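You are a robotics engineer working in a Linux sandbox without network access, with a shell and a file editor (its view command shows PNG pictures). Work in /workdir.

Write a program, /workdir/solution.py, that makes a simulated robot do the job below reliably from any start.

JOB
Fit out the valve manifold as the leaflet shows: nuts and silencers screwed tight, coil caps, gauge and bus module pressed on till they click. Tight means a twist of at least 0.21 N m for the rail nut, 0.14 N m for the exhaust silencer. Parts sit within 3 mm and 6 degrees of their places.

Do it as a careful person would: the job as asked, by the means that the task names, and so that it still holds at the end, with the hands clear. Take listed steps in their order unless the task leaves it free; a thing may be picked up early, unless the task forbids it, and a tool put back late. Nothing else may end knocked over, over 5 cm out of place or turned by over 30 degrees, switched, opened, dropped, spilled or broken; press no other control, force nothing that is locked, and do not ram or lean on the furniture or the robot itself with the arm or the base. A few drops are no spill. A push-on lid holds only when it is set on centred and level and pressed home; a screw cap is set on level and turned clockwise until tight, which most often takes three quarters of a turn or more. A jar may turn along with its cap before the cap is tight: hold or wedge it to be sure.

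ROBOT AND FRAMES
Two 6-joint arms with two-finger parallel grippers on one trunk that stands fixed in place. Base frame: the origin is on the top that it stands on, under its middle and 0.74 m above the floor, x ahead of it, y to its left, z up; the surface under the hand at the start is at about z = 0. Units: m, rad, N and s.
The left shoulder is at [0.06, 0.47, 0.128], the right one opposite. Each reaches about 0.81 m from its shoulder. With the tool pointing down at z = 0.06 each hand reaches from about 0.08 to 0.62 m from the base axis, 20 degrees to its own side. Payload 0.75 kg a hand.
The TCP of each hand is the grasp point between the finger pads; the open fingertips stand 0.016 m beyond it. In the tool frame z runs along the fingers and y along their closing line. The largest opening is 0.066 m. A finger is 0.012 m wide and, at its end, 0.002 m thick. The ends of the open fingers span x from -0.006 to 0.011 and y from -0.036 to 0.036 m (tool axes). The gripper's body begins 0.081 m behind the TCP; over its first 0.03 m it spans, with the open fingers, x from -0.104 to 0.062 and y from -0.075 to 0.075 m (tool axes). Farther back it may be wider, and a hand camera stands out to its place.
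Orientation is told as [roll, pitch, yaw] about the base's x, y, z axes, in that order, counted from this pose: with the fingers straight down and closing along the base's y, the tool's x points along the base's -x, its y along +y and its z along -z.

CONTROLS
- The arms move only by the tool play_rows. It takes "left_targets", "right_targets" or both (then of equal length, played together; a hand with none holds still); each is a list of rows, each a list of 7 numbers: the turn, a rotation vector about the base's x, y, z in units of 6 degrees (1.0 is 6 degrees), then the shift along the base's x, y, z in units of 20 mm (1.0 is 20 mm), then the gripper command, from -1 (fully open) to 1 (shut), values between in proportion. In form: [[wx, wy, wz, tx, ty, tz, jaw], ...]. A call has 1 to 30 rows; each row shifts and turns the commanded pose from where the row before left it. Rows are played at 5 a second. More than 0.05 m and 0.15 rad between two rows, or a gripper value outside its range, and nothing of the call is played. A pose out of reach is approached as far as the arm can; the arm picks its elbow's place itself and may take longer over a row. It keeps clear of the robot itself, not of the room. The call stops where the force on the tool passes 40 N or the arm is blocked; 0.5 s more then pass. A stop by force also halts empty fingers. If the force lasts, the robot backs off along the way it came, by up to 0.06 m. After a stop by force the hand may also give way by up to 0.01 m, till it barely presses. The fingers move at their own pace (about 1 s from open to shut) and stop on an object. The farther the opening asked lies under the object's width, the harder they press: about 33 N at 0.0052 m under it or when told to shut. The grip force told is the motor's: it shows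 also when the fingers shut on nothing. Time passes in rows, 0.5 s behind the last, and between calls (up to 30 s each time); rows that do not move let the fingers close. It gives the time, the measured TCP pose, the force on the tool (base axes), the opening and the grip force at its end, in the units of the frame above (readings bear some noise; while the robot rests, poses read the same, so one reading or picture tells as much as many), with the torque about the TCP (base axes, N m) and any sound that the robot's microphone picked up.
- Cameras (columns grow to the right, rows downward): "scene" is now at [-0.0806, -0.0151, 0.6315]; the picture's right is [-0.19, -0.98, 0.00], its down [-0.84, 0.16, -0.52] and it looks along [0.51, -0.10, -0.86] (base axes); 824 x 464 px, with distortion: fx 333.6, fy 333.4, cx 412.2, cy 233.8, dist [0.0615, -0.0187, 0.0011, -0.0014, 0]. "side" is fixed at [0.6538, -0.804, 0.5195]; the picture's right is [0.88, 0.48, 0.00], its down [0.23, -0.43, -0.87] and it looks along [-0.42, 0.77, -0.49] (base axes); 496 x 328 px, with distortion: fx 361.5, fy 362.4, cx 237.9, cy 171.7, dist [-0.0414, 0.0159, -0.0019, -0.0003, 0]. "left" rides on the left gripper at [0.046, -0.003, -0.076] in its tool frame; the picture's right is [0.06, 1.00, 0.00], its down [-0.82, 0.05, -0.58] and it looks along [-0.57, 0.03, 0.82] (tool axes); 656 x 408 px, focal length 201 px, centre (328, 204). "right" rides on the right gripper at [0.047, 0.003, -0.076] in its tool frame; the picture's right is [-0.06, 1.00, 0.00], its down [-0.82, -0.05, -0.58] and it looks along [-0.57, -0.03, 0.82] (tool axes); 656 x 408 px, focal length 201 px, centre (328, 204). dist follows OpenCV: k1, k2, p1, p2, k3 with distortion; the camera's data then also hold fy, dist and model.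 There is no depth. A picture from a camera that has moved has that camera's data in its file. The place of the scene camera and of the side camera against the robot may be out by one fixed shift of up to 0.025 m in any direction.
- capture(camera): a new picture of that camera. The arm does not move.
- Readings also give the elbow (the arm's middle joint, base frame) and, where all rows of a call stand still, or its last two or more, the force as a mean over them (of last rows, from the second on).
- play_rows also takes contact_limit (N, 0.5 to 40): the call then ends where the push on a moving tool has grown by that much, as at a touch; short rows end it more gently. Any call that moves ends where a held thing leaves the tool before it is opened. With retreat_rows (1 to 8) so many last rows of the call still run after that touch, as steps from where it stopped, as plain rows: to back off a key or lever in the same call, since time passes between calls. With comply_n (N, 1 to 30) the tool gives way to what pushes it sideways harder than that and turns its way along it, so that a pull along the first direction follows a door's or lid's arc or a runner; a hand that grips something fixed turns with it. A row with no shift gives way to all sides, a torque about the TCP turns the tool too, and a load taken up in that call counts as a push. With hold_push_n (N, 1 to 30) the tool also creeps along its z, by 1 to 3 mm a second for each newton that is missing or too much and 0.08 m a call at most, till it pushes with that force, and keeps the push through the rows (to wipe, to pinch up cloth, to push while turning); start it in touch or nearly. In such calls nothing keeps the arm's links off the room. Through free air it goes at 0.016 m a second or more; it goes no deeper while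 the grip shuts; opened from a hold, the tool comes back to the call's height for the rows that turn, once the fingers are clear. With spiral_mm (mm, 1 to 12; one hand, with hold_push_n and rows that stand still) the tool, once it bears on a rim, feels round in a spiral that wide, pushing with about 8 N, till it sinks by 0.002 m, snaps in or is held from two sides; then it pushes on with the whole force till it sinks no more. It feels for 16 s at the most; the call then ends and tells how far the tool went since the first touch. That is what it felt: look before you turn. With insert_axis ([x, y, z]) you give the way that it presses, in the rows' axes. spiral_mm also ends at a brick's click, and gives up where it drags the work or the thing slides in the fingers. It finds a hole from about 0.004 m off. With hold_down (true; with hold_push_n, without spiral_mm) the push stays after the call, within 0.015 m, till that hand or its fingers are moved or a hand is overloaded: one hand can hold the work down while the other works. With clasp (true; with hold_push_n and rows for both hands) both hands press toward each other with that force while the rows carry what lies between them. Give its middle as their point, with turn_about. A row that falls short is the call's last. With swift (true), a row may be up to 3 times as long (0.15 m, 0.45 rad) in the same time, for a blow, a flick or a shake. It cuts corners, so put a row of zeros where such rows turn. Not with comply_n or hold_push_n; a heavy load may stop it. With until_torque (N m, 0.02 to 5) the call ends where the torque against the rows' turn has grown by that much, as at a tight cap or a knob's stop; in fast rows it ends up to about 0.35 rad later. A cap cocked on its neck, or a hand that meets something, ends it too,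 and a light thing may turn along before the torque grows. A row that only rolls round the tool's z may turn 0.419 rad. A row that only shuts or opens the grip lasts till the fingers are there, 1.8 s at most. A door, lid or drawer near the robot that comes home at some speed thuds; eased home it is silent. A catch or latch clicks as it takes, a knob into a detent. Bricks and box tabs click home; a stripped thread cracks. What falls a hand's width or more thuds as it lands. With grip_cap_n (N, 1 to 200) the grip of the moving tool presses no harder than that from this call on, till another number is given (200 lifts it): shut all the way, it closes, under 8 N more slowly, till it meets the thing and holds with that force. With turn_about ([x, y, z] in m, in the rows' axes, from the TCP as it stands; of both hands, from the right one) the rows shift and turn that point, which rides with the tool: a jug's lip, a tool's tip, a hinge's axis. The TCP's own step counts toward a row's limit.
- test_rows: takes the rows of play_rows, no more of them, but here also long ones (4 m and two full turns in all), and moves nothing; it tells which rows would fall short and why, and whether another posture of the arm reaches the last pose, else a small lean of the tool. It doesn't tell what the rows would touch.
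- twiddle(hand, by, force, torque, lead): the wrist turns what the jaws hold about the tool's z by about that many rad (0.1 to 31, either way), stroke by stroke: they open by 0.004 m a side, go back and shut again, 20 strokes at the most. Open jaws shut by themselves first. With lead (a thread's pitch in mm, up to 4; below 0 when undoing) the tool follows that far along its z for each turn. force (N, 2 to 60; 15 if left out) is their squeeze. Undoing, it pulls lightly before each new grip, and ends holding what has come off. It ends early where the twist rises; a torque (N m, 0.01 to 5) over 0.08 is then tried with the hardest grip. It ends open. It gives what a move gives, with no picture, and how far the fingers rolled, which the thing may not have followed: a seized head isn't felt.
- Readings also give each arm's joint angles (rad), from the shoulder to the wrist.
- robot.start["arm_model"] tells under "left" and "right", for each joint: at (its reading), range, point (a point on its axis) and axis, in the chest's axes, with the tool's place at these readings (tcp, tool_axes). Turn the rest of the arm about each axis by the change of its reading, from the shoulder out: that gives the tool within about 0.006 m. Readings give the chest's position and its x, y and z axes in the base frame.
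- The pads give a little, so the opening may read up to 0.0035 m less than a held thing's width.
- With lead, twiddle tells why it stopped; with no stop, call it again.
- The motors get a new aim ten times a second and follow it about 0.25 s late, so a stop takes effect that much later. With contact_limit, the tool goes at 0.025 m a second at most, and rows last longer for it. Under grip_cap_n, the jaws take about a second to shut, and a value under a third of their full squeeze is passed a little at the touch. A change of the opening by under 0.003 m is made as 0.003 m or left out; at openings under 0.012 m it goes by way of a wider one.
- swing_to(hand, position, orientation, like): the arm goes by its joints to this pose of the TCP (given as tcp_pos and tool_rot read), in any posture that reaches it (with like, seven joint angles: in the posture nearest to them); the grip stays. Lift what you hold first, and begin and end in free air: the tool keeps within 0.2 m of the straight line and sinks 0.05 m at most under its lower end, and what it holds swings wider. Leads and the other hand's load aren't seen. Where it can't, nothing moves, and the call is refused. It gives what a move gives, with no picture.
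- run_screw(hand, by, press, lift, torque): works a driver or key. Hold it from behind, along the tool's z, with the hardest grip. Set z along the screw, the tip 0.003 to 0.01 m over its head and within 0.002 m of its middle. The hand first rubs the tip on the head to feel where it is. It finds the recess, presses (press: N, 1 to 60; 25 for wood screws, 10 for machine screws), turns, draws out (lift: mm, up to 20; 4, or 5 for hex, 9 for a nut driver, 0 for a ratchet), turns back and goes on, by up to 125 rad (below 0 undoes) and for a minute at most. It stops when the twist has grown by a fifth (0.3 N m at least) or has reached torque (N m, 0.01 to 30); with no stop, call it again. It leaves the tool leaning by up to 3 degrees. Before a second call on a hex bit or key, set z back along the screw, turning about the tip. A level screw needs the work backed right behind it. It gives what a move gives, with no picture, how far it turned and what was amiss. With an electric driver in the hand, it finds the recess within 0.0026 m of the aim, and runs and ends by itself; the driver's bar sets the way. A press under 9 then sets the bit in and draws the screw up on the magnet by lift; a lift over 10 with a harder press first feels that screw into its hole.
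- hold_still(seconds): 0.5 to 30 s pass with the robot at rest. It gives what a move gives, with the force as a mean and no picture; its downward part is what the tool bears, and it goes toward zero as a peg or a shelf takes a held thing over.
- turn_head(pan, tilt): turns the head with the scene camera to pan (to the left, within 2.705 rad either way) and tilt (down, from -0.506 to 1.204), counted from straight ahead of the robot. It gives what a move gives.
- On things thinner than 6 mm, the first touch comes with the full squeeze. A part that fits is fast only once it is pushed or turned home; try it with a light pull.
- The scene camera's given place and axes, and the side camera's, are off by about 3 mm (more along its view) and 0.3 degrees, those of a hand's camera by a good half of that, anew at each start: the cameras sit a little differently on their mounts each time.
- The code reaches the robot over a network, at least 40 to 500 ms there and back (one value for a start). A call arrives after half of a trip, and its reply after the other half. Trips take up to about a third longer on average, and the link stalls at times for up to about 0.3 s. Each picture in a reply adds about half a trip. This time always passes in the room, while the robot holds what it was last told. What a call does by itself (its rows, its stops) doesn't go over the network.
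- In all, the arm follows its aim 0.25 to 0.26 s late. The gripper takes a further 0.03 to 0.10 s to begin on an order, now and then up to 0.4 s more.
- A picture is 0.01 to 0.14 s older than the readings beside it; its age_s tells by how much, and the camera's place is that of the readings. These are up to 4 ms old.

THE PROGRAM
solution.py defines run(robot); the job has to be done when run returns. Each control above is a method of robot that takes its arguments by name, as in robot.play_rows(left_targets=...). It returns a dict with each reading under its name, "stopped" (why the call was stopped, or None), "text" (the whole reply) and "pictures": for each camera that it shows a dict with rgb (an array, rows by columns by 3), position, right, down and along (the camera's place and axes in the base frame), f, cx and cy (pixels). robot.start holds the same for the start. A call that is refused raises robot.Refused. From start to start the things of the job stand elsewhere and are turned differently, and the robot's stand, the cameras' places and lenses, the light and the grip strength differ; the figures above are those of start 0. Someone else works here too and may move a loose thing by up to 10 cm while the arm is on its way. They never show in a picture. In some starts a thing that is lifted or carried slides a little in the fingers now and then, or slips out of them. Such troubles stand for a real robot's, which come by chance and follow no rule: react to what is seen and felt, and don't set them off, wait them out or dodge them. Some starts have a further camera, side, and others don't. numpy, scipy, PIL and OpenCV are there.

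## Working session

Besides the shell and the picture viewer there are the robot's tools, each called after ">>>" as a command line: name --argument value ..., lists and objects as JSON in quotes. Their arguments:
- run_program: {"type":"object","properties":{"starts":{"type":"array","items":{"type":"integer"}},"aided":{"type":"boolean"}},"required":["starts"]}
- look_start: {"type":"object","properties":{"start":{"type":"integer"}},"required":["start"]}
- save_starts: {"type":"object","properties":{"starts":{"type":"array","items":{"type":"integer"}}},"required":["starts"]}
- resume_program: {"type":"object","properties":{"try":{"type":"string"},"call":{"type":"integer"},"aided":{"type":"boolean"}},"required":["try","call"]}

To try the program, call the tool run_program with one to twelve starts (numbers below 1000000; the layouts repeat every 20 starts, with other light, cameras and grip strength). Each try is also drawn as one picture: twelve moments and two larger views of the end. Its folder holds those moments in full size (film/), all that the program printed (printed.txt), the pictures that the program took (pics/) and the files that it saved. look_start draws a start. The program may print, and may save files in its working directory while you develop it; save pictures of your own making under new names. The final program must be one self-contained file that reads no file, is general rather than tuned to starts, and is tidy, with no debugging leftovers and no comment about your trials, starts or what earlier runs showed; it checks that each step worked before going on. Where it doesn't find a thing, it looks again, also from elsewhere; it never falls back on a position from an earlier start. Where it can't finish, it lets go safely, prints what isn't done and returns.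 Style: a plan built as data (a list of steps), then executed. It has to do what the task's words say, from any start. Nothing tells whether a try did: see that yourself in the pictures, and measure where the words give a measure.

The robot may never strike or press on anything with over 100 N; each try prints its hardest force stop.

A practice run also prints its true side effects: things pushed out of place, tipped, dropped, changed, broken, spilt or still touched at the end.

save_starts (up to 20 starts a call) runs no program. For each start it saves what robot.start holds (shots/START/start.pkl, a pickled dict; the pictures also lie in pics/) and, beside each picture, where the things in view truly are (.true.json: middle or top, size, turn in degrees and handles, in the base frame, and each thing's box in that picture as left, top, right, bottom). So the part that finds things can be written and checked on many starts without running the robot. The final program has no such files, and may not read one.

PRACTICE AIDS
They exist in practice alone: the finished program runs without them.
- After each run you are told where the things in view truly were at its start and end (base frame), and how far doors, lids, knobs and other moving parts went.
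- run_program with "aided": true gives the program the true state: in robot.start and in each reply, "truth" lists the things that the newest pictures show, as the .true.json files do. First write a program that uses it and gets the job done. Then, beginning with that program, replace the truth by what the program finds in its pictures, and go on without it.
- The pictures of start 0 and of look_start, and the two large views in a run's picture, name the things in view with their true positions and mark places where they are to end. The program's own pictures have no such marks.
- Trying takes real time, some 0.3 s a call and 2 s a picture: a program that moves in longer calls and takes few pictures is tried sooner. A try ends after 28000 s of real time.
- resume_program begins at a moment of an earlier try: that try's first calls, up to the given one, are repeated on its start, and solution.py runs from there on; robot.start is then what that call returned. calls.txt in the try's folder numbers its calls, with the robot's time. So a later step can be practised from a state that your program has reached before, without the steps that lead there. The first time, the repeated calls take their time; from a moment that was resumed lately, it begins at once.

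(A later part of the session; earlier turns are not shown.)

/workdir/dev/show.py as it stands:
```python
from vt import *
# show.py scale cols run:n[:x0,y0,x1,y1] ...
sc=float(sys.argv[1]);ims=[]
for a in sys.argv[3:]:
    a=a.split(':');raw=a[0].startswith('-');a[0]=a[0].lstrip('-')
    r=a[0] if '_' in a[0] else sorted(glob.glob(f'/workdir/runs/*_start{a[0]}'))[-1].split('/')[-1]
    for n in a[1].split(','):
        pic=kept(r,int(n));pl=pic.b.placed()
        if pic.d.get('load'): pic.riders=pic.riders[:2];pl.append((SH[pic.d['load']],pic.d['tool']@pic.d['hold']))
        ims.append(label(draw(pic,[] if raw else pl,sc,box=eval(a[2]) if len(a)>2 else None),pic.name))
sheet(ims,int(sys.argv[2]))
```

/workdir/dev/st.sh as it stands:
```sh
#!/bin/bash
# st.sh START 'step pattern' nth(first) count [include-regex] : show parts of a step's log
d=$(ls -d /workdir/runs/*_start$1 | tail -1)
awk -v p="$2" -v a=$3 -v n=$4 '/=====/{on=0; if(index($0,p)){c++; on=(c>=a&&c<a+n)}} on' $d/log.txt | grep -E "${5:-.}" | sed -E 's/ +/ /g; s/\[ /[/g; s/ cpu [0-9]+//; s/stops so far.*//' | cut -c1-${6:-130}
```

>>> run_program --starts '[27,29,30,33,34,36,37,39,55,92,98,81]' --aided true

```text
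start 27: the program ran to its end; ended at 1699 s after 1121 calls; force stops 0; side effects: none; picture: runs/021_start27/film.png
truly, at the start (base frame, m): blue valve middle [0.591, 0.283, 0.019], turned 12.0 degrees; green valve middle [0.252, 0.364, 0.019], turned 145.0 degrees; blue valve middle [0.251, 0.426, 0.019], turned -82.0 degrees; blanking plate middle [0.264, 0.261, 0.017], turned 140.0 degrees; green valve middle [0.446, 0.311, 0.019], turned 139.0 degrees; blue valve middle [0.091, 0.288, 0.019], turned -153.0 degrees; clamp rail middle [0.468, 0.047, 0.006], turned -96.0 degrees; coil cap middle [0.185, -0.209, 0.013], turned 57.0 degrees; coil cap middle [0.358, -0.246, 0.013], turned 138.0 degrees; coil cap middle [0.238, -0.155, 0.013], turned 39.0 degrees; coil cap middle [0.254, -0.258, 0.013], turned -60.0 degrees; coil cap middle [0.348, -0.333, 0.013], turned -13.0 degrees; rail nut middle [0.26, 0.201, 0.008], turned -69.0 degrees; rail nut middle [0.328, 0.428, 0.008], turned 61.0 degrees; exhaust silencer middle [0.447, -0.313, 0.024], turned -77.0 degrees; exhaust silencer middle [0.238, -0.417, 0.024], turned -146.0 degrees
truly, at the end (base frame, m): blue valve middle [0.315, 0.017, 0.047], turned -90.0 degrees; green valve middle [0.315, 0.051, 0.047], turned -91.0 degrees; blue valve middle [0.315, 0.085, 0.047], turned -90.0 degrees; blanking plate middle [0.315, -0.017, 0.045], turned -90.0 degrees; green valve middle [0.315, -0.051, 0.047], turned -90.0 degrees; blue valve middle [0.315, -0.085, 0.047], turned -90.0 degrees; clamp rail middle [0.302, 0.0, 0.068], turned -90.0 degrees; coil cap middle [0.33, -0.051, 0.071], turned 0.0 degrees; coil cap middle [0.33, -0.085, 0.071], turned -180.0 degrees; coil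 cap middle [0.33, 0.085, 0.071], turned -90.0 degrees; coil cap middle [0.33, 0.017, 0.071], turned -180.0 degrees; coil cap middle [0.33, 0.051, 0.071], turned 90.0 degrees; rail nut middle [0.302, 0.122, 0.082], turned -50.0 degrees; rail nut middle [0.302, -0.122, 0.082], turned -161.0 degrees; exhaust silencer middle [0.377, -0.045, 0.043], turned -13.0 degrees; exhaust silencer middle [0.377, -0.11, 0.043], turned -125.0 degrees
set on green valve (station 2): the green valve slipped out of the fingers
set on green valve (station 5): the left arm was stopped on its way
set on green valve (station 5): the green valve can't be gripped as planned
set on green valve (station 5): the left arm was stopped on its way
set on blue valve (station 6): the blue valve is not where it was
The manifold is fitted out.

start 29: the program ran to its end; ended at 1760 s after 1380 calls; force stops 0; side effects: none; picture: runs/021_start29/film.png
truly, at the start (base frame, m): blue valve middle [0.588, 0.506, 0.019], turned 161.0 degrees; green valve middle [0.339, 0.313, 0.019], turned -34.0 degrees; blue valve middle [0.225, 0.539, 0.019], turned -67.0 degrees; blanking plate middle [0.489, 0.499, 0.017], turned -157.0 degrees; green valve middle [0.274, 0.314, 0.019], turned -104.0 degrees; blue valve middle [0.386, 0.421, 0.019], turned 11.0 degrees; clamp rail middle [0.49, -0.121, 0.006], turned 69.0 degrees; coil cap middle [0.437, 0.058, 0.013], turned 63.0 degrees; coil cap middle [0.235, -0.108, 0.013], turned 161.0 degrees; coil cap middle [0.18, -0.092, 0.013], turned -139.0 degrees; coil cap middle [0.324, -0.238, 0.013], turned 91.0 degrees; coil cap middle [0.079, -0.159, 0.013], turned 155.0 degrees; rail nut middle [0.45, 0.308, 0.008], turned -23.0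 degrees; rail nut middle [0.146, 0.236, 0.008], turned -161.0 degrees; exhaust silencer middle [0.461, 0.187, 0.024], turned -116.0 degrees; exhaust silencer middle [0.32, -0.085, 0.024], turned 0.0 degrees
truly, at the end (base frame, m): blue valve middle [0.315, 0.185, 0.047], turned -90.0 degrees; green valve middle [0.315, 0.151, 0.047], turned -90.0 degrees; blue valve middle [0.315, 0.117, 0.047], turned -90.0 degrees; blanking plate middle [0.315, 0.083, 0.045], turned -90.0 degrees; green valve middle [0.315, 0.049, 0.047], turned -91.0 degrees; blue valve middle [0.315, 0.015, 0.047], turned -90.0 degrees; clamp rail middle [0.302, 0.099, 0.068], turned -90.0 degrees; coil cap middle [0.33, 0.151, 0.071], turned 0.0 degrees; coil cap middle [0.33, 0.049, 0.071], turned -90.0 degrees; coil cap middle [0.33, 0.185, 0.071], turned 90.0 degrees; coil cap middle [0.33, 0.015, 0.071], turned 0.0 degrees; coil cap middle [0.33, 0.117, 0.071], turned -90.0 degrees; rail nut middle [0.302, -0.022, 0.082], turned 24.0 degrees; rail nut middle [0.302, 0.222, 0.082], turned -124.0 degrees; exhaust silencer middle [0.377, 0.055, 0.043], turned 111.0 degrees; exhaust silencer middle [0.377, -0.01, 0.043], turned 13.0 degrees
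set on blue valve (station 1): the blue valve slipped out of the fingers
set on clamp rail (the studs): the clamp rail slipped out of the fingers
set on clamp rail (the studs): no clamp rail was found that can be gripped
set on clamp rail (the studs): no clamp rail was found that can be gripped
set on clamp rail (the studs): the clamp rail does not go into the studs
set on exhaust silencer (exhaust 1): the exhaust silencer slipped out of the fingers
The manifold is fitted out.

start 30: the program ran to its end; ended at 1435 s after 1188 calls; force stops 0; side effects: none; picture: runs/021_start30/film.png
truly, at the start (base frame, m): blue valve middle [0.163, 0.316, 0.019], turned 118.0 degrees; green valve middle [0.326, 0.318, 0.019], turned 153.0 degrees; blue valve middle [0.198, 0.184, 0.019], turned -59.0 degrees; blanking plate middle [0.386, 0.245, 0.017], turned -20.0 degrees; green valve middle [0.122, 0.066, 0.019], turned 10.0 degrees; blue valve middle [0.407, 0.314, 0.019], turned -91.0 degrees; clamp rail middle [0.422, 0.045, 0.006], turned -85.0 degrees; coil cap middle [0.38, -0.126, 0.013], turned -98.0 degrees; coil cap middle [0.118, -0.281, 0.013], turned 29.0 degrees; coil cap middle [0.418, -0.204, 0.013], turned 79.0 degrees; coil cap middle [0.216, -0.24, 0.013], turned 65.0 degrees; coil cap middle [0.185, -0.173, 0.013], turned 149.0 degrees; rail nut middle [0.137, -0.004, 0.008], turned -59.0 degrees; rail nut middle [0.123, 0.258, 0.008], turned 79.0 degrees; exhaust silencer middle [0.447, -0.151, 0.024], turned 158.0 degrees; exhaust silencer middle [0.142, -0.124, 0.024], turned -92.0 degrees
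truly, at the end (base frame, m): blue valve middle [0.265, -0.085, 0.047], turned -90.0 degrees; green valve middle [0.265, 0.051, 0.047], turned -91.0 degrees; blue valve middle [0.265, 0.017, 0.047], turned -90.0 degrees; blanking plate middle [0.265, -0.017, 0.045], turned -90.0 degrees; green valve middle [0.265, -0.051, 0.047], turned -90.0 degrees; blue valve middle [0.265, 0.085, 0.047], turned -91.0 degrees; clamp rail middle [0.252, 0.001, 0.068], turned -90.0 degrees; coil cap middle [0.28, 0.085, 0.071], turned -180.0 degrees; coil cap middle [0.28, -0.085, 0.071], turned 0.0 degrees; coil cap middle [0.28, 0.017, 0.071], turned 90.0 degrees; coil cap middle [0.28, 0.051, 0.071], turned 89.0 degrees; coil cap middle [0.28, -0.051, 0.071], turned 90.0 degrees; rail nut middle [0.252, 0.122, 0.082], turned -48.0 degrees; rail nut middle [0.252, -0.122, 0.082], turned -81.0 degrees; exhaust silencer middle [0.327, -0.045, 0.043], turned -164.0 degrees; exhaust silencer middle [0.327, -0.11, 0.043], turned 134.0 degrees
set on blue valve (station 1): the blue valve slipped out of the fingers
set on green valve (station 2): the green valve slipped out of the fingers
set on blue valve (station 3): the blue valve is not where it was
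set on green valve (station 5): the green valve is not where it was
set on clamp rail (the studs): the clamp rail slipped out of the fingers
The manifold is fitted out.

start 33: the program ran to its end; ended at 1296 s after 1057 calls; force stops 0; side effects: none; picture: runs/021_start33/film.png
truly, at the start (base frame, m): blue valve middle [0.096, 0.037, 0.019], turned 124.0 degrees; green valve middle [0.165, 0.213, 0.019], turned 122.0 degrees; blue valve middle [0.301, 0.278, 0.019], turned 138.0 degrees; blanking plate middle [0.246, 0.434, 0.017], turned -108.0 degrees; green valve middle [0.34, 0.37, 0.019], turned 1.0 degrees; blue valve middle [0.164, 0.292, 0.019], turned -55.0 degrees; clamp rail middle [0.439, -0.065, 0.006], turned -81.0 degrees; coil cap middle [0.456, -0.35, 0.013], turned -103.0 degrees; coil cap middle [0.239, -0.261, 0.013], turned -171.0 degrees; coil cap middle [0.167, -0.375, 0.013], turned 55.0 degrees; coil cap middle [0.158, -0.163, 0.013], turned 79.0 degrees; coil cap middle [0.42, -0.246, 0.013], turned -76.0 degrees; rail nut middle [0.34, 0.191, 0.008], turned 48.0 degrees; rail nut middle [0.208, 0.353, 0.008], turned -99.0 degrees; exhaust silencer middle [0.1, -0.186, 0.024], turned -19.0 degrees; exhaust silencer middle [0.197, 0.007, 0.024], turned -81.0 degrees
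truly, at the end (base frame, m): blue valve middle [0.265, 0.017, 0.047], turned -90.0 degrees; green valve middle [0.265, -0.051, 0.047], turned -90.0 degrees; blue valve middle [0.265, 0.085, 0.047], turned -90.0 degrees; blanking plate middle [0.265, -0.017, 0.045], turned -90.0 degrees; green valve middle [0.265, 0.051, 0.047], turned -90.0 degrees; blue valve middle [0.265, -0.085, 0.047], turned -90.0 degrees; clamp rail middle [0.252, 0.0, 0.068], turned -90.0 degrees; coil cap middle [0.28, 0.085, 0.071], turned 90.0 degrees; coil cap middle [0.28, -0.051, 0.071], turned 90.0 degrees; coil cap middle [0.28, -0.085, 0.071], turned 0.0 degrees; coil cap middle [0.28, 0.017, 0.071], turned 90.0 degrees; coil cap middle [0.28, 0.051, 0.071], turned -89.0 degrees; rail nut middle [0.252, 0.122, 0.082], turned 13.0 degrees; rail nut middle [0.252, -0.122, 0.082], turned 94.0 degrees; exhaust silencer middle [0.327, -0.045, 0.043], turned 27.0 degrees; exhaust silencer middle [0.327, -0.11, 0.043], turned -21.0 degrees
set on blanking plate (station 4): the blanking plate is not where it was
The manifold is fitted out.

start 34: the program ran to its end; ended at 1500 s after 1081 calls; force stops 1, the hardest at 40 N; side effects: none; picture: runs/021_start34/film.png
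truly, at the start (base frame, m): blue valve middle [0.174, 0.137, 0.019], turned -147.0 degrees; green valve middle [0.461, 0.264, 0.019], turned 164.0 degrees; blue valve middle [0.252, 0.418, 0.019], turned 154.0 degrees; blanking plate middle [0.402, 0.384, 0.017], turned -14.0 degrees; green valve middle [0.574, 0.326, 0.019], turned 83.0 degrees; blue valve middle [0.309, 0.226, 0.019], turned 103.0 degrees; clamp rail middle [0.452, 0.036, 0.006], turned -103.0 degrees; coil cap middle [0.504, -0.142, 0.013], turned -135.0 degrees; coil cap middle [0.482, -0.318, 0.013], turned -171.0 degrees; coil cap middle [0.454, -0.173, 0.013], turned -82.0 degrees; coil cap middle [0.475, -0.392, 0.013], turned -16.0 degrees; coil cap middle [0.361, -0.356, 0.013], turned 31.0 degrees; rail nut middle [0.464, 0.365, 0.008], turned 26.0 degrees; rail nut middle [0.235, 0.244, 0.008], turned 45.0 degrees; exhaust silencer middle [0.263, -0.21, 0.024], turned 33.0 degrees; exhaust silencer middle [0.117, -0.156, 0.024], turned 169.0 degrees
truly, at the end (base frame, m): blue valve middle [0.315, 0.085, 0.047], turned -90.0 degrees; green valve middle [0.315, 0.051, 0.047], turned -91.0 degrees; blue valve middle [0.315, -0.085, 0.047], turned -90.0 degrees; blanking plate middle [0.315, -0.017, 0.045], turned -90.0 degrees; green valve middle [0.315, -0.051, 0.047], turned -90.0 degrees; blue valve middle [0.315, 0.017, 0.047], turned -90.0 degrees; clamp rail middle [0.302, 0.001, 0.068], turned -90.0 degrees; coil cap middle [0.33, 0.085, 0.071], turned -90.0 degrees; coil cap middle [0.33, 0.051, 0.071], turned -89.0 degrees; coil cap middle [0.33, 0.017, 0.071], turned -90.0 degrees; coil cap middle [0.33, -0.051, 0.071], turned -90.0 degrees; coil cap middle [0.33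, -0.085, 0.071], turned 90.0 degrees; rail nut middle [0.302, -0.122, 0.082], turned -145.0 degrees; rail nut middle [0.302, 0.122, 0.082], turned 45.0 degrees; exhaust silencer middle [0.377, -0.045, 0.043], turned 87.0 degrees; exhaust silencer middle [0.377, -0.11, 0.043], turned 2.0 degrees
The manifold is fitted out.

start 36: the program ran to its end; ended at 1352 s after 1068 calls; force stops 0; side effects: none; picture: runs/021_start36/film.png
truly, at the start (base frame, m): blue valve middle [0.424, 0.279, 0.019], turned -53.0 degrees; green valve middle [0.242, 0.472, 0.019], turned 156.0 degrees; blue valve middle [0.283, 0.331, 0.019], turned -12.0 degrees; blanking plate middle [0.147, 0.219, 0.017], turned -10.0 degrees; green valve middle [0.345, 0.331, 0.019], turned 115.0 degrees; blue valve middle [0.429, 0.37, 0.019], turned 167.0 degrees; clamp rail middle [0.418, -0.005, 0.006], turned -93.0 degrees; coil cap middle [0.343, -0.231, 0.013], turned -130.0 degrees; coil cap middle [0.35, -0.058, 0.013], turned -117.0 degrees; coil cap middle [0.214, -0.315, 0.013], turned -174.0 degrees; coil cap middle [0.089, 0.138, 0.013], turned 92.0 degrees; coil cap middle [0.127, 0.001, 0.013], turned -139.0 degrees; rail nut middle [0.082, 0.259, 0.008], turned 59.0 degrees; rail nut middle [0.181, 0.354, 0.008], turned 37.0 degrees; exhaust silencer middle [0.234, -0.237, 0.024], turned 87.0 degrees; exhaust silencer middle [0.061, -0.32, 0.024], turned -47.0 degrees
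truly, at the end (base frame, m): blue valve middle [0.215, 0.135, 0.047], turned -90.0 degrees; green valve middle [0.215, -0.001, 0.047], turned -90.0 degrees; blue valve middle [0.215, 0.067, 0.047], turned -90.0 degrees; blanking plate middle [0.215, 0.033, 0.045], turned -90.0 degrees; green valve middle [0.215, 0.101, 0.047], turned -90.0 degrees; blue valve middle [0.215, -0.035, 0.047], turned -90.0 degrees; clamp rail middle [0.202, 0.05, 0.068], turned -90.0 degrees; coil cap middle [0.23, -0.035, 0.071], turned 0.0 degrees; coil cap middle [0.23, 0.067, 0.071], turned -90.0 degrees; coil cap middle [0.23, -0.001, 0.071], turned -180.0 degrees; coil cap middle [0.23, 0.135, 0.071], turned -90.0 degrees; coil cap middle [0.23, 0.101, 0.071], turned 180.0 degrees; rail nut middle [0.202, 0.172, 0.082], turned -43.0 degrees; rail nut middle [0.202, -0.072, 0.082], turned 166.0 degrees; exhaust silencer middle [0.277, 0.005, 0.043], turned 140.0 degrees; exhaust silencer middle [0.277, -0.06, 0.043], turned -76.0 degrees
set on green valve (station 5): the green valve slipped out of the fingers
The manifold is fitted out.

start 37: the program ran to its end; ended at 1427 s after 1104 calls; force stops 0; side effects: none; picture: runs/021_start37/film.png
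truly, at the start (base frame, m): blue valve middle [0.135, 0.213, 0.019], turned 175.0 degrees; green valve middle [0.205, 0.209, 0.019], turned -146.0 degrees; blue valve middle [0.252, 0.309, 0.019], turned -19.0 degrees; blanking plate middle [0.448, -0.068, 0.017], turned -10.0 degrees; green valve middle [0.414, 0.413, 0.019], turned 155.0 degrees; blue valve middle [0.196, 0.124, 0.019], turned 99.0 degrees; clamp rail middle [0.385, 0.155, 0.006], turned 90.0 degrees; coil cap middle [0.125, -0.212, 0.013], turned 120.0 degrees; coil cap middle [0.204, -0.173, 0.013], turned 60.0 degrees; coil cap middle [0.251, -0.451, 0.013], turned -176.0 degrees; coil cap middle [0.187, -0.405, 0.013], turned 178.0 degrees; coil cap middle [0.288, -0.355, 0.013], turned 17.0 degrees; rail nut middle [0.148, -0.018, 0.008], turned 154.0 degrees; rail nut middle [0.585, 0.242, 0.008], turned 176.0 degrees; exhaust silencer middle [0.308, -0.281, 0.024], turned -113.0 degrees; exhaust silencer middle [0.45, -0.164, 0.024], turned 41.0 degrees
truly, at the end (base frame, m): blue valve middle [0.265, 0.035, 0.047], turned -90.0 degrees; green valve middle [0.265, 0.001, 0.047], turned -90.0 degrees; blue valve middle [0.265, -0.033, 0.047], turned -90.0 degrees; blanking plate middle [0.265, -0.067, 0.045], turned -90.0 degrees; green valve middle [0.265, -0.101, 0.047], turned -90.0 degrees; blue valve middle [0.265, -0.135, 0.047], turned -90.0 degrees; clamp rail middle [0.253, -0.05, 0.068], turned 90.0 degrees; coil cap middle [0.28, 0.035, 0.071], turned 89.0 degrees; coil cap middle [0.28, -0.135, 0.071], turned -89.0 degrees; coil cap middle [0.28, -0.033, 0.071], turned 180.0 degrees; coil cap middle [0.28, -0.101, 0.071], turned -180.0 degrees; coil cap middle [0.28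, 0.001, 0.071], turned 0.0 degrees; rail nut middle [0.252, 0.072, 0.082], turned 129.0 degrees; rail nut middle [0.252, -0.172, 0.082], turned -85.0 degrees; exhaust silencer middle [0.327, -0.095, 0.043], turned -78.0 degrees; exhaust silencer middle [0.327, -0.16, 0.043], turned -84.0 degrees
set on clamp rail (the studs): the clamp rail does not sit right on the studs
press on gauge (the gauge port): the gauge is not where it was
The manifold is fitted out.

start 39: the program ran to its end; ended at 1185 s after 994 calls; force stops 0; side effects: none; picture: runs/021_start39/film.png
truly, at the start (base frame, m): blue valve middle [0.418, 0.295, 0.019], turned -14.0 degrees; green valve middle [0.358, 0.232, 0.019], turned -3.0 degrees; blue valve middle [0.057, 0.31, 0.019], turned 88.0 degrees; blanking plate middle [0.283, 0.218, 0.017], turned -139.0 degrees; green valve middle [0.533, 0.315, 0.019], turned 177.0 degrees; blue valve middle [0.328, 0.324, 0.019], turned 68.0 degrees; clamp rail middle [0.125, -0.007, 0.006], turned -88.0 degrees; coil cap middle [0.35, -0.117, 0.013], turned -174.0 degrees; coil cap middle [0.07, -0.308, 0.013], turned 34.0 degrees; coil cap middle [0.215, -0.196, 0.013], turned 25.0 degrees; coil cap middle [0.033, -0.103, 0.013], turned 82.0 degrees; coil cap middle [0.188, -0.303, 0.013], turned -53.0 degrees; rail nut middle [0.39, 0.023, 0.008], turned 67.0 degrees; rail nut middle [0.418, 0.427, 0.008], turned 149.0 degrees; exhaust silencer middle [0.395, -0.043, 0.024], turned 66.0 degrees; exhaust silencer middle [0.131, -0.323, 0.024], turned 114.0 degrees
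truly, at the end (base frame, m): blue valve middle [0.215, 0.017, 0.047], turned -90.0 degrees; green valve middle [0.215, 0.051, 0.047], turned -90.0 degrees; blue valve middle [0.215, -0.085, 0.047], turned -90.0 degrees; blanking plate middle [0.215, -0.017, 0.045], turned -90.0 degrees; green valve middle [0.215, -0.051, 0.047], turned -90.0 degrees; blue valve middle [0.215, 0.085, 0.047], turned -90.0 degrees; clamp rail middle [0.203, 0.0, 0.068], turned -90.0 degrees; coil cap middle [0.23, 0.051, 0.071], turned -180.0 degrees; coil cap middle [0.23, -0.085, 0.071], turned -90.0 degrees; coil cap middle [0.23, 0.085, 0.071], turned 90.0 degrees; coil cap middle [0.23, -0.051, 0.071], turned -89.0 degrees; coil cap middle [0.23, 0.017, 0.071], turned 0.0 degrees; rail nut middle [0.202, -0.122, 0.082], turned 54.0 degrees; rail nut middle [0.202, 0.122, 0.082], turned 145.0 degrees; exhaust silencer middle [0.277, -0.045, 0.043], turned 30.0 degrees; exhaust silencer middle [0.277, -0.11, 0.043], turned 105.0 degrees
The manifold is fitted out.

start 55: the program ran to its end; ended at 1598 s after 1267 calls; force stops 0; side effects: none; picture: runs/021_start55/film.png
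truly, at the start (base frame, m): blue valve middle [0.629, 0.102, 0.019], turned -131.0 degrees; green valve middle [0.212, 0.373, 0.019], turned -41.0 degrees; blue valve middle [0.37, 0.15, 0.019], turned -86.0 degrees; blanking plate middle [0.458, 0.194, 0.017], turned 110.0 degrees; green valve middle [0.219, 0.287, 0.019], turned -64.0 degrees; blue valve middle [0.241, 0.206, 0.019], turned -36.0 degrees; clamp rail middle [0.447, -0.411, 0.006], turned 81.0 degrees; coil cap middle [0.297, -0.44, 0.013], turned 36.0 degrees; coil cap middle [0.248, -0.284, 0.013], turned -116.0 degrees; coil cap middle [0.209, -0.451, 0.013], turned 53.0 degrees; coil cap middle [0.238, -0.157, 0.013], turned 65.0 degrees; coil cap middle [0.254, -0.362, 0.013], turned -79.0 degrees; rail nut middle [0.245, 0.051, 0.008], turned -60.0 degrees; rail nut middle [0.428, 0.043, 0.008], turned -31.0 degrees; exhaust silencer middle [0.351, -0.47, 0.024], turned 95.0 degrees; exhaust silencer middle [0.191, -0.129, 0.024], turned 130.0 degrees
truly, at the end (base frame, m): blue valve middle [0.315, -0.185, 0.047], turned -90.0 degrees; green valve middle [0.315, -0.151, 0.047], turned -90.0 degrees; blue valve middle [0.315, -0.083, 0.047], turned -90.0 degrees; blanking plate middle [0.315, -0.117, 0.045], turned -90.0 degrees; green valve middle [0.315, -0.049, 0.047], turned -90.0 degrees; blue valve middle [0.315, -0.015, 0.047], turned -90.0 degrees; clamp rail middle [0.302, -0.1, 0.068], turned 90.0 degrees; coil cap middle [0.33, -0.015, 0.071], turned 0.0 degrees; coil cap middle [0.33, -0.049, 0.071], turned -90.0 degrees; coil cap middle [0.33, -0.185, 0.071], turned 90.0 degrees; coil cap middle [0.33, -0.151, 0.071], turned 90.0 degrees; coil cap middle [0.33, -0.083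, 0.071], turned -91.0 degrees; rail nut middle [0.302, 0.022, 0.082], turned -172.0 degrees; rail nut middle [0.302, -0.222, 0.082], turned -85.0 degrees; exhaust silencer middle [0.377, -0.21, 0.043], turned -21.0 degrees; exhaust silencer middle [0.377, -0.145, 0.043], turned 110.0 degrees
set on green valve (station 5): the green valve slipped out of the fingers
set on exhaust silencer (exhaust 1): the exhaust silencer slipped out of the fingers
The manifold is fitted out.

start 92: the program ran to its end; ended at 1296 s after 982 calls; force stops 0; side effects: none; picture: runs/021_start92/film.png
truly, at the start (base frame, m): blue valve middle [0.353, 0.221, 0.019], turned 18.0 degrees; green valve middle [0.419, 0.256, 0.019], turned 101.0 degrees; blue valve middle [0.267, 0.314, 0.019], turned 175.0 degrees; blanking plate middle [0.177, 0.102, 0.017], turned 163.0 degrees; green valve middle [0.495, 0.387, 0.019], turned -82.0 degrees; blue valve middle [0.392, 0.328, 0.019], turned -95.0 degrees; clamp rail middle [0.466, 0.03, 0.006], turned -72.0 degrees; coil cap middle [0.409, -0.224, 0.013], turned 155.0 degrees; coil cap middle [0.089, -0.178, 0.013], turned 2.0 degrees; coil cap middle [0.234, -0.283, 0.013], turned -62.0 degrees; coil cap middle [0.485, -0.156, 0.013], turned -39.0 degrees; coil cap middle [0.108, -0.133, 0.013], turned 53.0 degrees; rail nut middle [0.039, 0.212, 0.008], turned 86.0 degrees; rail nut middle [0.554, 0.252, 0.008], turned -135.0 degrees; exhaust silencer middle [0.205, -0.144, 0.024], turned 118.0 degrees; exhaust silencer middle [0.02, -0.271, 0.024], turned -129.0 degrees
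truly, at the end (base frame, m): blue valve middle [0.265, -0.085, 0.047], turned -90.0 degrees; green valve middle [0.265, -0.051, 0.047], turned -90.0 degrees; blue valve middle [0.265, 0.085, 0.047], turned -90.0 degrees; blanking plate middle [0.265, -0.017, 0.045], turned -90.0 degrees; green valve middle [0.265, 0.051, 0.047], turned -90.0 degrees; blue valve middle [0.265, 0.017, 0.047], turned -91.0 degrees; clamp rail middle [0.252, 0.0, 0.068], turned -90.0 degrees; coil cap middle [0.28, 0.051, 0.071], turned -90.0 degrees; coil cap middle [0.28, 0.017, 0.071], turned -1.0 degrees; coil cap middle [0.28, -0.051, 0.071], turned 180.0 degrees; coil cap middle [0.28, -0.085, 0.071], turned 179.0 degrees; coil cap middle [0.28, 0.085, 0.071], turned -1.0 degrees; rail nut middle [0.252, 0.122, 0.082], turned 85.0 degrees; rail nut middle [0.252, -0.122, 0.082], turned 150.0 degrees; exhaust silencer middle [0.327, -0.045, 0.043], turned 155.0 degrees; exhaust silencer middle [0.327, -0.11, 0.043], turned 146.0 degrees
set on blue valve (station 1): the blue valve is not where it was
The manifold is fitted out.

start 98: the program ran to its end; ended at 1565 s after 1032 calls; force stops 0; side effects: none; picture: runs/021_start98/film.png
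truly, at the start (base frame, m): blue valve middle [0.497, 0.32, 0.019], turned 38.0 degrees; green valve middle [0.514, 0.232, 0.019], turned 11.0 degrees; blue valve middle [0.395, 0.239, 0.019], turned -61.0 degrees; blanking plate middle [0.667, 0.321, 0.017], turned -88.0 degrees; green valve middle [0.184, -0.006, 0.019], turned -166.0 degrees; blue valve middle [0.346, 0.4, 0.019], turned -107.0 degrees; clamp rail middle [0.487, -0.041, 0.006], turned -92.0 degrees; coil cap middle [0.155, -0.194, 0.013], turned 40.0 degrees; coil cap middle [0.443, -0.283, 0.013], turned 167.0 degrees; coil cap middle [0.426, -0.179, 0.013], turned 109.0 degrees; coil cap middle [0.231, -0.021, 0.013], turned -113.0 degrees; coil cap middle [0.363, -0.197, 0.013], turned 69.0 degrees; rail nut middle [0.337, 0.299, 0.008], turned -54.0 degrees; rail nut middle [0.185, 0.371, 0.008], turned 168.0 degrees; exhaust silencer middle [0.23, -0.091, 0.024], turned -13.0 degrees; exhaust silencer middle [0.196, -0.45, 0.024], turned 99.0 degrees
truly, at the end (base frame, m): blue valve middle [0.315, 0.017, 0.047], turned -91.0 degrees; green valve middle [0.315, -0.051, 0.047], turned -90.0 degrees; blue valve middle [0.315, -0.085, 0.047], turned -90.0 degrees; blanking plate middle [0.315, -0.017, 0.045], turned -90.0 degrees; green valve middle [0.315, 0.051, 0.047], turned -91.0 degrees; blue valve middle [0.315, 0.085, 0.047], turned -90.0 degrees; clamp rail middle [0.302, 0.0, 0.068], turned -90.0 degrees; coil cap middle [0.33, 0.017, 0.071], turned -1.0 degrees; coil cap middle [0.33, 0.051, 0.071], turned -89.0 degrees; coil cap middle [0.33, -0.085, 0.071], turned -90.0 degrees; coil cap middle [0.33, 0.085, 0.071], turned 90.0 degrees; coil cap middle [0.33, -0.051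, 0.071], turned 90.0 degrees; rail nut middle [0.302, 0.122, 0.082], turned -45.0 degrees; rail nut middle [0.302, -0.122, 0.082], turned 165.0 degrees; exhaust silencer middle [0.377, -0.045, 0.043], turned 31.0 degrees; exhaust silencer middle [0.377, -0.11, 0.043], turned 111.0 degrees
inspect blue valve (station 1): the blanking plate does not sit right on station 4
The manifold is fitted out.

start 81: the program ran to its end; ended at 1468 s after 1099 calls; force stops 0; side effects: none; picture: runs/021_start81/film.png
truly, at the start (base frame, m): blue valve middle [0.167, 0.024, 0.019], turned 86.0 degrees; green valve middle [0.293, 0.204, 0.019], turned -66.0 degrees; blue valve middle [0.17, 0.113, 0.019], turned 71.0 degrees; blanking plate middle [0.381, 0.373, 0.017], turned -33.0 degrees; green valve middle [0.438, 0.242, 0.019], turned -129.0 degrees; blue valve middle [0.257, 0.385, 0.019], turned -11.0 degrees; clamp rail middle [0.439, 0.01, 0.006], turned -90.0 degrees; coil cap middle [0.222, -0.277, 0.013], turned -168.0 degrees; coil cap middle [0.511, -0.106, 0.013], turned 15.0 degrees; coil cap middle [0.392, -0.179, 0.013], turned -168.0 degrees; coil cap middle [0.343, -0.364, 0.013], turned 95.0 degrees; coil cap middle [0.244, -0.217, 0.013], turned -163.0 degrees; rail nut middle [0.496, 0.014, 0.008], turned 37.0 degrees; rail nut middle [0.643, 0.254, 0.008], turned -145.0 degrees; exhaust silencer middle [0.205, -0.099, 0.024], turned -158.0 degrees; exhaust silencer middle [0.223, -0.348, 0.024], turned -26.0 degrees
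truly, at the end (base frame, m): blue valve middle [0.315, 0.017, 0.047], turned -90.0 degrees; green valve middle [0.315, -0.051, 0.047], turned -90.0 degrees; blue valve middle [0.315, 0.085, 0.047], turned -90.0 degrees; blanking plate middle [0.315, -0.017, 0.045], turned -90.0 degrees; green valve middle [0.315, 0.051, 0.047], turned -90.0 degrees; blue valve middle [0.315, -0.085, 0.047], turned -90.0 degrees; clamp rail middle [0.302, 0.001, 0.068], turned -90.0 degrees; coil cap middle [0.33, -0.051, 0.071], turned 180.0 degrees; coil cap middle [0.33, 0.085, 0.071], turned 90.0 degrees; coil cap middle [0.33, -0.085, 0.071], turned 1.0 degrees; coil cap middle [0.33, 0.017, 0.071], turned -1.0 degrees; coil cap middle [0.33, 0.051, 0.071], turned 179.0 degrees; rail nut middle [0.302, -0.122, 0.082], turned 3.0 degrees; rail nut middle [0.302, 0.122, 0.082], turned 178.0 degrees; exhaust silencer middle [0.377, -0.045, 0.043], turned -103.0 degrees; exhaust silencer middle [0.377, -0.11, 0.043], turned -166.0 degrees
The manifold is fitted out.
```

View /workdir/runs/021_start29/film.png

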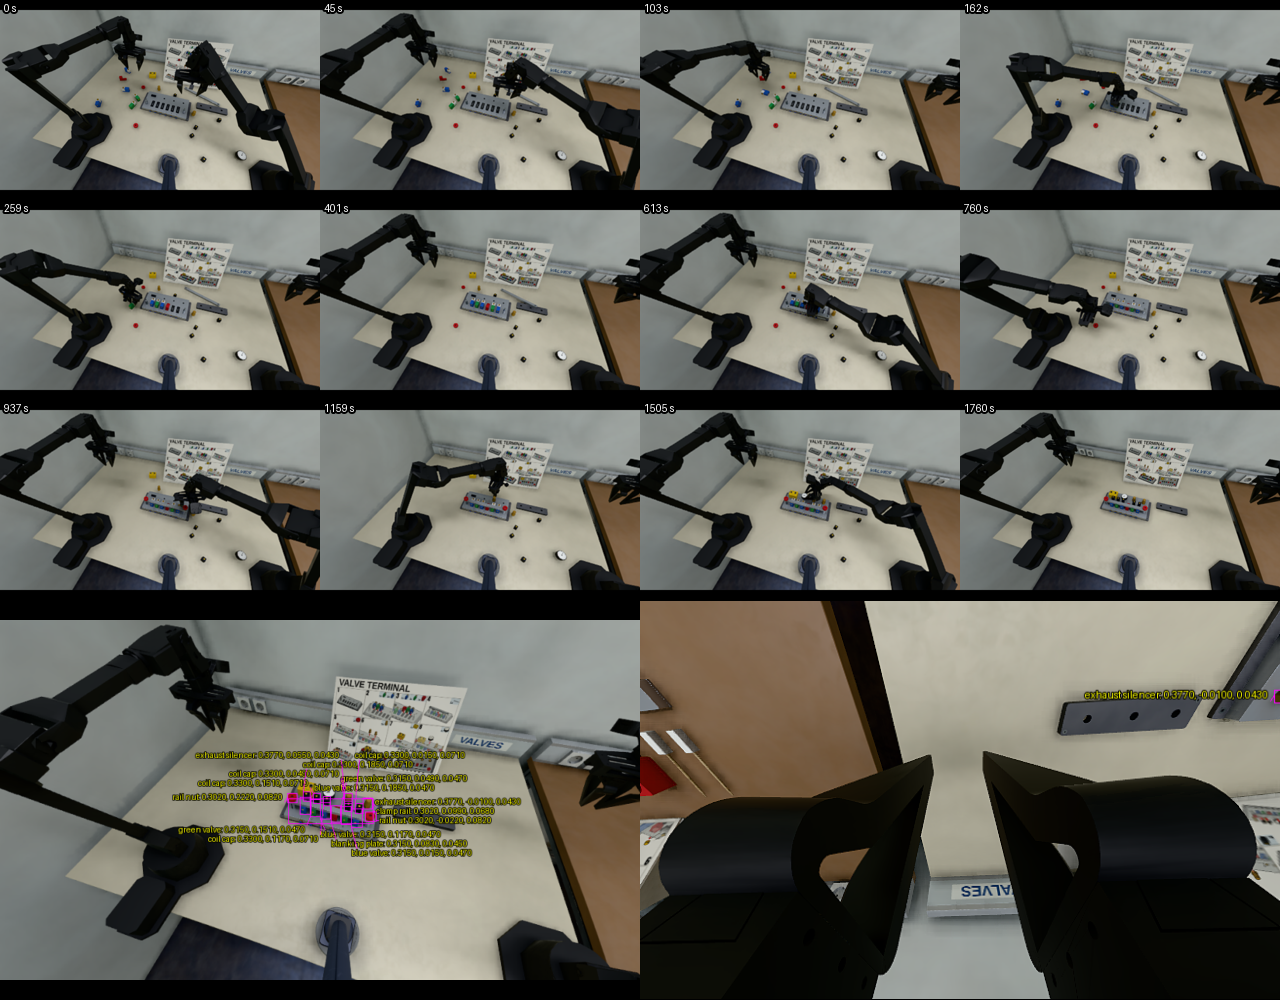

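```bash
cd /workdir && mkdir -p bak && cp -r src bak/src021; ls runs/021_start29/film; grep -h -B1 "left the tool" runs/021*/log.txt | cut -c1-130
```

```text
00_0s.png
01_45s.png
02_103s.png
03_162s.png
04_259s.png
05_401s.png
06_613s.png
07_760s.png
08_937s.png
09_1159s.png
10_1505s.png
11_1760s.png
141.5 l n1 [439.5 313.4  23.3] F [ 2. -1.  7.] Mz 0.02 op 51.3/33
146.4 l n23 [373.9 127.  137.4] F [ 3. -5.  2.] Mz -0.02 op 0.0/26 stopped in row 17 (left hand): the held thing left the tool; th
--
89.5 l n1 [382.6 419.3  24. ] F [-1. -0.  4.] Mz 0.04 op 51.4/32
91.9 l n20 [384.3 405.3 134.6] F [ 5. -0.  3.] Mz -0.01 op 0.0/16 stopped in row 6 (left hand): the held thing left the tool; the 
--
383.2 r n1 [ 467.2 -170.8   21.9] F [12.  8.  0.] Mz 0.03 op 17.4/32
386.0 r n12 [405.9 -60.9 130.4] F [ 8. 10.  5.] Mz 0.08 op 0.0/26 stopped in row 8 (right hand): the held thing left the tool; the
--
1111.5 l n1 [457.8 185.7  35.1] F [ 6. -4.  5.] Mz 0.01 op 20.7/32
1113.8 l n24 [457.6 186.7 138.4] F [ 0.  1. -1.] Mz 0.00 op 0.0/24 stopped in row 5 (left hand): the held thing left the tool; the
--
84.6 l n1 [410.7 313.6  26.8] F [ 2. -2.  8.] Mz -0.02 op 19.1/27
86.7 l n13 [408.2 307.5 134.6] F [ 1. -1.  1.] Mz -0.04 op 0.0/21 stopped in row 5 (left hand): the held thing left the tool; the 
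--
134.0 l n1 [124.3  66.5  23.6] F [-1.  7.  3.] Mz 0.00 op 51.5/27
138.2 l n20 [226.6  49.5 135.1] F [-1.  2. -1.] Mz -0.02 op 0.0/13 stopped in row 15 (left hand): the held thing left the tool; th
--
481.7 l n1 [424.   44.6  17.3] F [-6.  7.  4.] Mz -0.01 op 17.3/27
483.9 l n10 [425.4  44.3 116. ] F [-4.  4. -2.] Mz 0.04 op 0.0/22 stopped in row 5 (left hand): the held thing left the tool; the 
--
225.6 l n1 [237.5 472.2  24.3] F [-1. -1. 12.] Mz -0.05 op 51.3/32
227.8 l n30 [246.3 465.9 137.6] F [0. 0. 1.] Mz -0.02 op 0.0/17 stopped in row 5 (left hand): the held thing left the tool; the co
--
335.6 r n1 [138.9  42.8  26. ] F [1. 3. 7.] Mz 0.00 op 19.1/33
337.9 r n20 [160.1  32.7 143.1] F [ -4. -20.  -6.] Mz -0.01 op 0.0/26 stopped in row 8 (right hand): the held thing left the tool;
--
931.1 r n1 [ 361.1 -467.5   39.3] F [ 5.  2. -0.] Mz 0.03 op 19.1/33
934.6 r n16 [ 413.8 -242.   154.8] F [-1. -1. -1.] Mz 0.03 op 0.0/25 heard: thud stopped in row 11 (right hand): the held thing le
```

```bash
cd /workdir && dev/st.sh 27 'green valve' 2 4 'choose|green|TROUBLE|miss|pic|====|stopped' 190 | head -70
```

```text
===== set on green valve (station 2)
 pic 19
 locate green valve 0.23 r[-0.5 -0.1 0.1] t[0.3 1.7 -0. ] ([0.288, 0.218, 0.01], -134.0, 90, [0.0, 0.02])
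 pic 20
 found green valve 0.59 [298.9 186.9 24.2] lean 88
 choose left cost 1.6 station 2 [246.5 364.6 -1.6] slant 0
 pic 21
 check green valve 0.87 d=0.14 [246.5 364.3 -1.2] moved [-0. -0.3 0.3] lean 0
 pick miss [-0.7 0.3 -0. ] cost 1.4
 pic 22
 pic 23
 pic 24
 pic 25
 lowered green valve True r[-0. 0.1 -0. ] t[-0.4 -0.3 -0.6] ([0.315, 0.051, 0.047], -90.0, 1, [0.028, 0.067])
 pic 26
 locate green valve 0.95 r[0.4 0.7 -0.7] t[-0.4 0.3 -1. ] ([0.315, 0.051, 0.047], -90.0, 0, [0.028, 0.066])
===== set on green valve (station 5)
 choose left cost 6.1 station 5 [299. 187.3 24.2] slant 50
TROUBLE the left arm was stopped on its way
===== set on green valve (station 5)
 choose left cost 5.9 station 5 [299. 187.3 24.2] slant 50
 pic 43
 check green valve 0.96 d=0.15 [270.4 206.1 7.2] moved [-29.1 18.8 -16.8] lean 89
TROUBLE the green valve can't be gripped as planned
===== set on green valve (station 5)
 choose left cost 11.6 the table [270.4 206.1 7.2] slant 33
TROUBLE the left arm was stopped on its way
```

```bash
cd /workdir && dev/st.sh 27 'green valve (station 5' 1 4 '.' 330 | grep -v "hand sup\|check [^g]" | head -40; cd dev; export OMP_NUM_THREADS=1; python show.py 1.2 2 27:19,20,43,44
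```

```text
===== set on green valve (station 5)
 choose left cost 6.1 station 5 [299. 187.3 24.2] slant 50
302.0 l n30 [314.5 135.6 141.8] F [6. -14. -0.] Mz 0.08 op 32.0/0
305.7 l n13 [271.4 207.1 102.5] F [-2. -3. 5.] Mz 0.19 op 32.0/0 left hand out of reach, approached as far as the arm can: row 13 (row 13: the arm can't take that pose from this posture; short by 0.005 m and 0.0 rad)
307.1 l n0 [271.8 207.5 102.1] F [1. 2. -2.] Mz -0.10 op 32.0/0
TROUBLE the left arm was stopped on its way
===== set on green valve (station 5)
 choose left cost 5.9 station 5 [299. 187.3 24.2] slant 50
309.6 l n2 [284.6 215.4 84.6] F [4. 2. 7.] Mz -0.09 op 32.0/0
311.0 l n0 [276.6 206.7 82. ] F [2. 1. 8.] Mz -0.02 op 32.0/0
312.3 l n1 [275.5 206. 81.9] F [3. 2. 8.] Mz -0.15 op 50.0/0
 pic 43
 check green valve 0.96 d=0.15 [270.4 206.1 7.2] moved [-29.1 18.8 -16.8] lean 89
TROUBLE the green valve can't be gripped as planned
===== set on green valve (station 5)
 choose left cost 11.6 the table [270.4 206.1 7.2] slant 33
315.9 l n30 [276.4 201.5 103.4] F [-3. -4. -9.] Mz 0.06 op 50.0/0 left hand out of reach, approached as far as the arm can: row 1 (row 1: the arm can't take that pose from this posture; short by 0.004 m and 0.0 rad)
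317.4 l n0 [275.8 199.7 104.5] F [3. -2. 2.] Mz -0.08 op 50.0/0
TROUBLE the left arm was stopped on its way
===== set on green valve (station 5)
 choose left cost 11.6 the table [270.4 206.1 7.2] slant 33
324.9 l n30 [388.1 341.2 124. ] F [-10. 8. -2.] Mz -0.24 op 50.0/0
328.0 l n11 [294.7 221.7 100.1] F [2. -1. 6.] Mz -0.15 op 50.0/0
329.2 l n0 [293.4 222.1 75. ] F [2. -2. 6.] Mz -0.19 op 50.0/0
330.5 l n1 [293.5 222.6 73.7] F [-0. 0. 5.] Mz -0.12 op 58.8/0
 pic 44
 check green valve 0.90 d=0.16 [269.5 206. 6.7] moved [-0.9 -0.1 -0.6] lean 90
332.5 l n2 [292.6 222.6 58. ] F [1. -1. 7.] Mz -0.18 op 58.8/0
333.6 l n0 [293. 222.7 50.7] F [2. -1. 6.] Mz -0.18 op 58.8/0
334.9 l n2 [293.2 222.3 33.4] F [4. -2. 6.] Mz -0.18 op 58.8/0
336.0 l n0 [292.9 222.3 24.5] F [1. -2. 6.] Mz -0.16 op 58.8/0
337.1 l n0 [292.7 223.7 24.1] F [-8. 4. 0.] Mz 0.20 op 58.8/0
338.1 l n0 [293. 222.8 25. ] F [-10. 5. 0.] Mz 0.07 op 58.8/0
 pick miss [-0.8 -0.3 0.3] cost 10.8
339.9 l n1 [293.4 223. 25.2] F [-8. 5. -1.] Mz 0.17 op 53.0/33
346.7 l n29 [143.3 16.9 62.2] F [0. -2. 5.] Mz -0.15 op 52.0/29
347.9 l n0 [144.6 17. 37.8] F [0. -2. 5.] Mz -0.09 op 52.0/29
 load sup 0.26>0.79 ext 223 change [2.7 -4.3 -2.2] [1.1 -1.2 9.4]
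 pic 45
350.2 l n0 [140.3 22.3 34.7] F [1. 1. -10.] Mz 0.08 op 51.9/29
```

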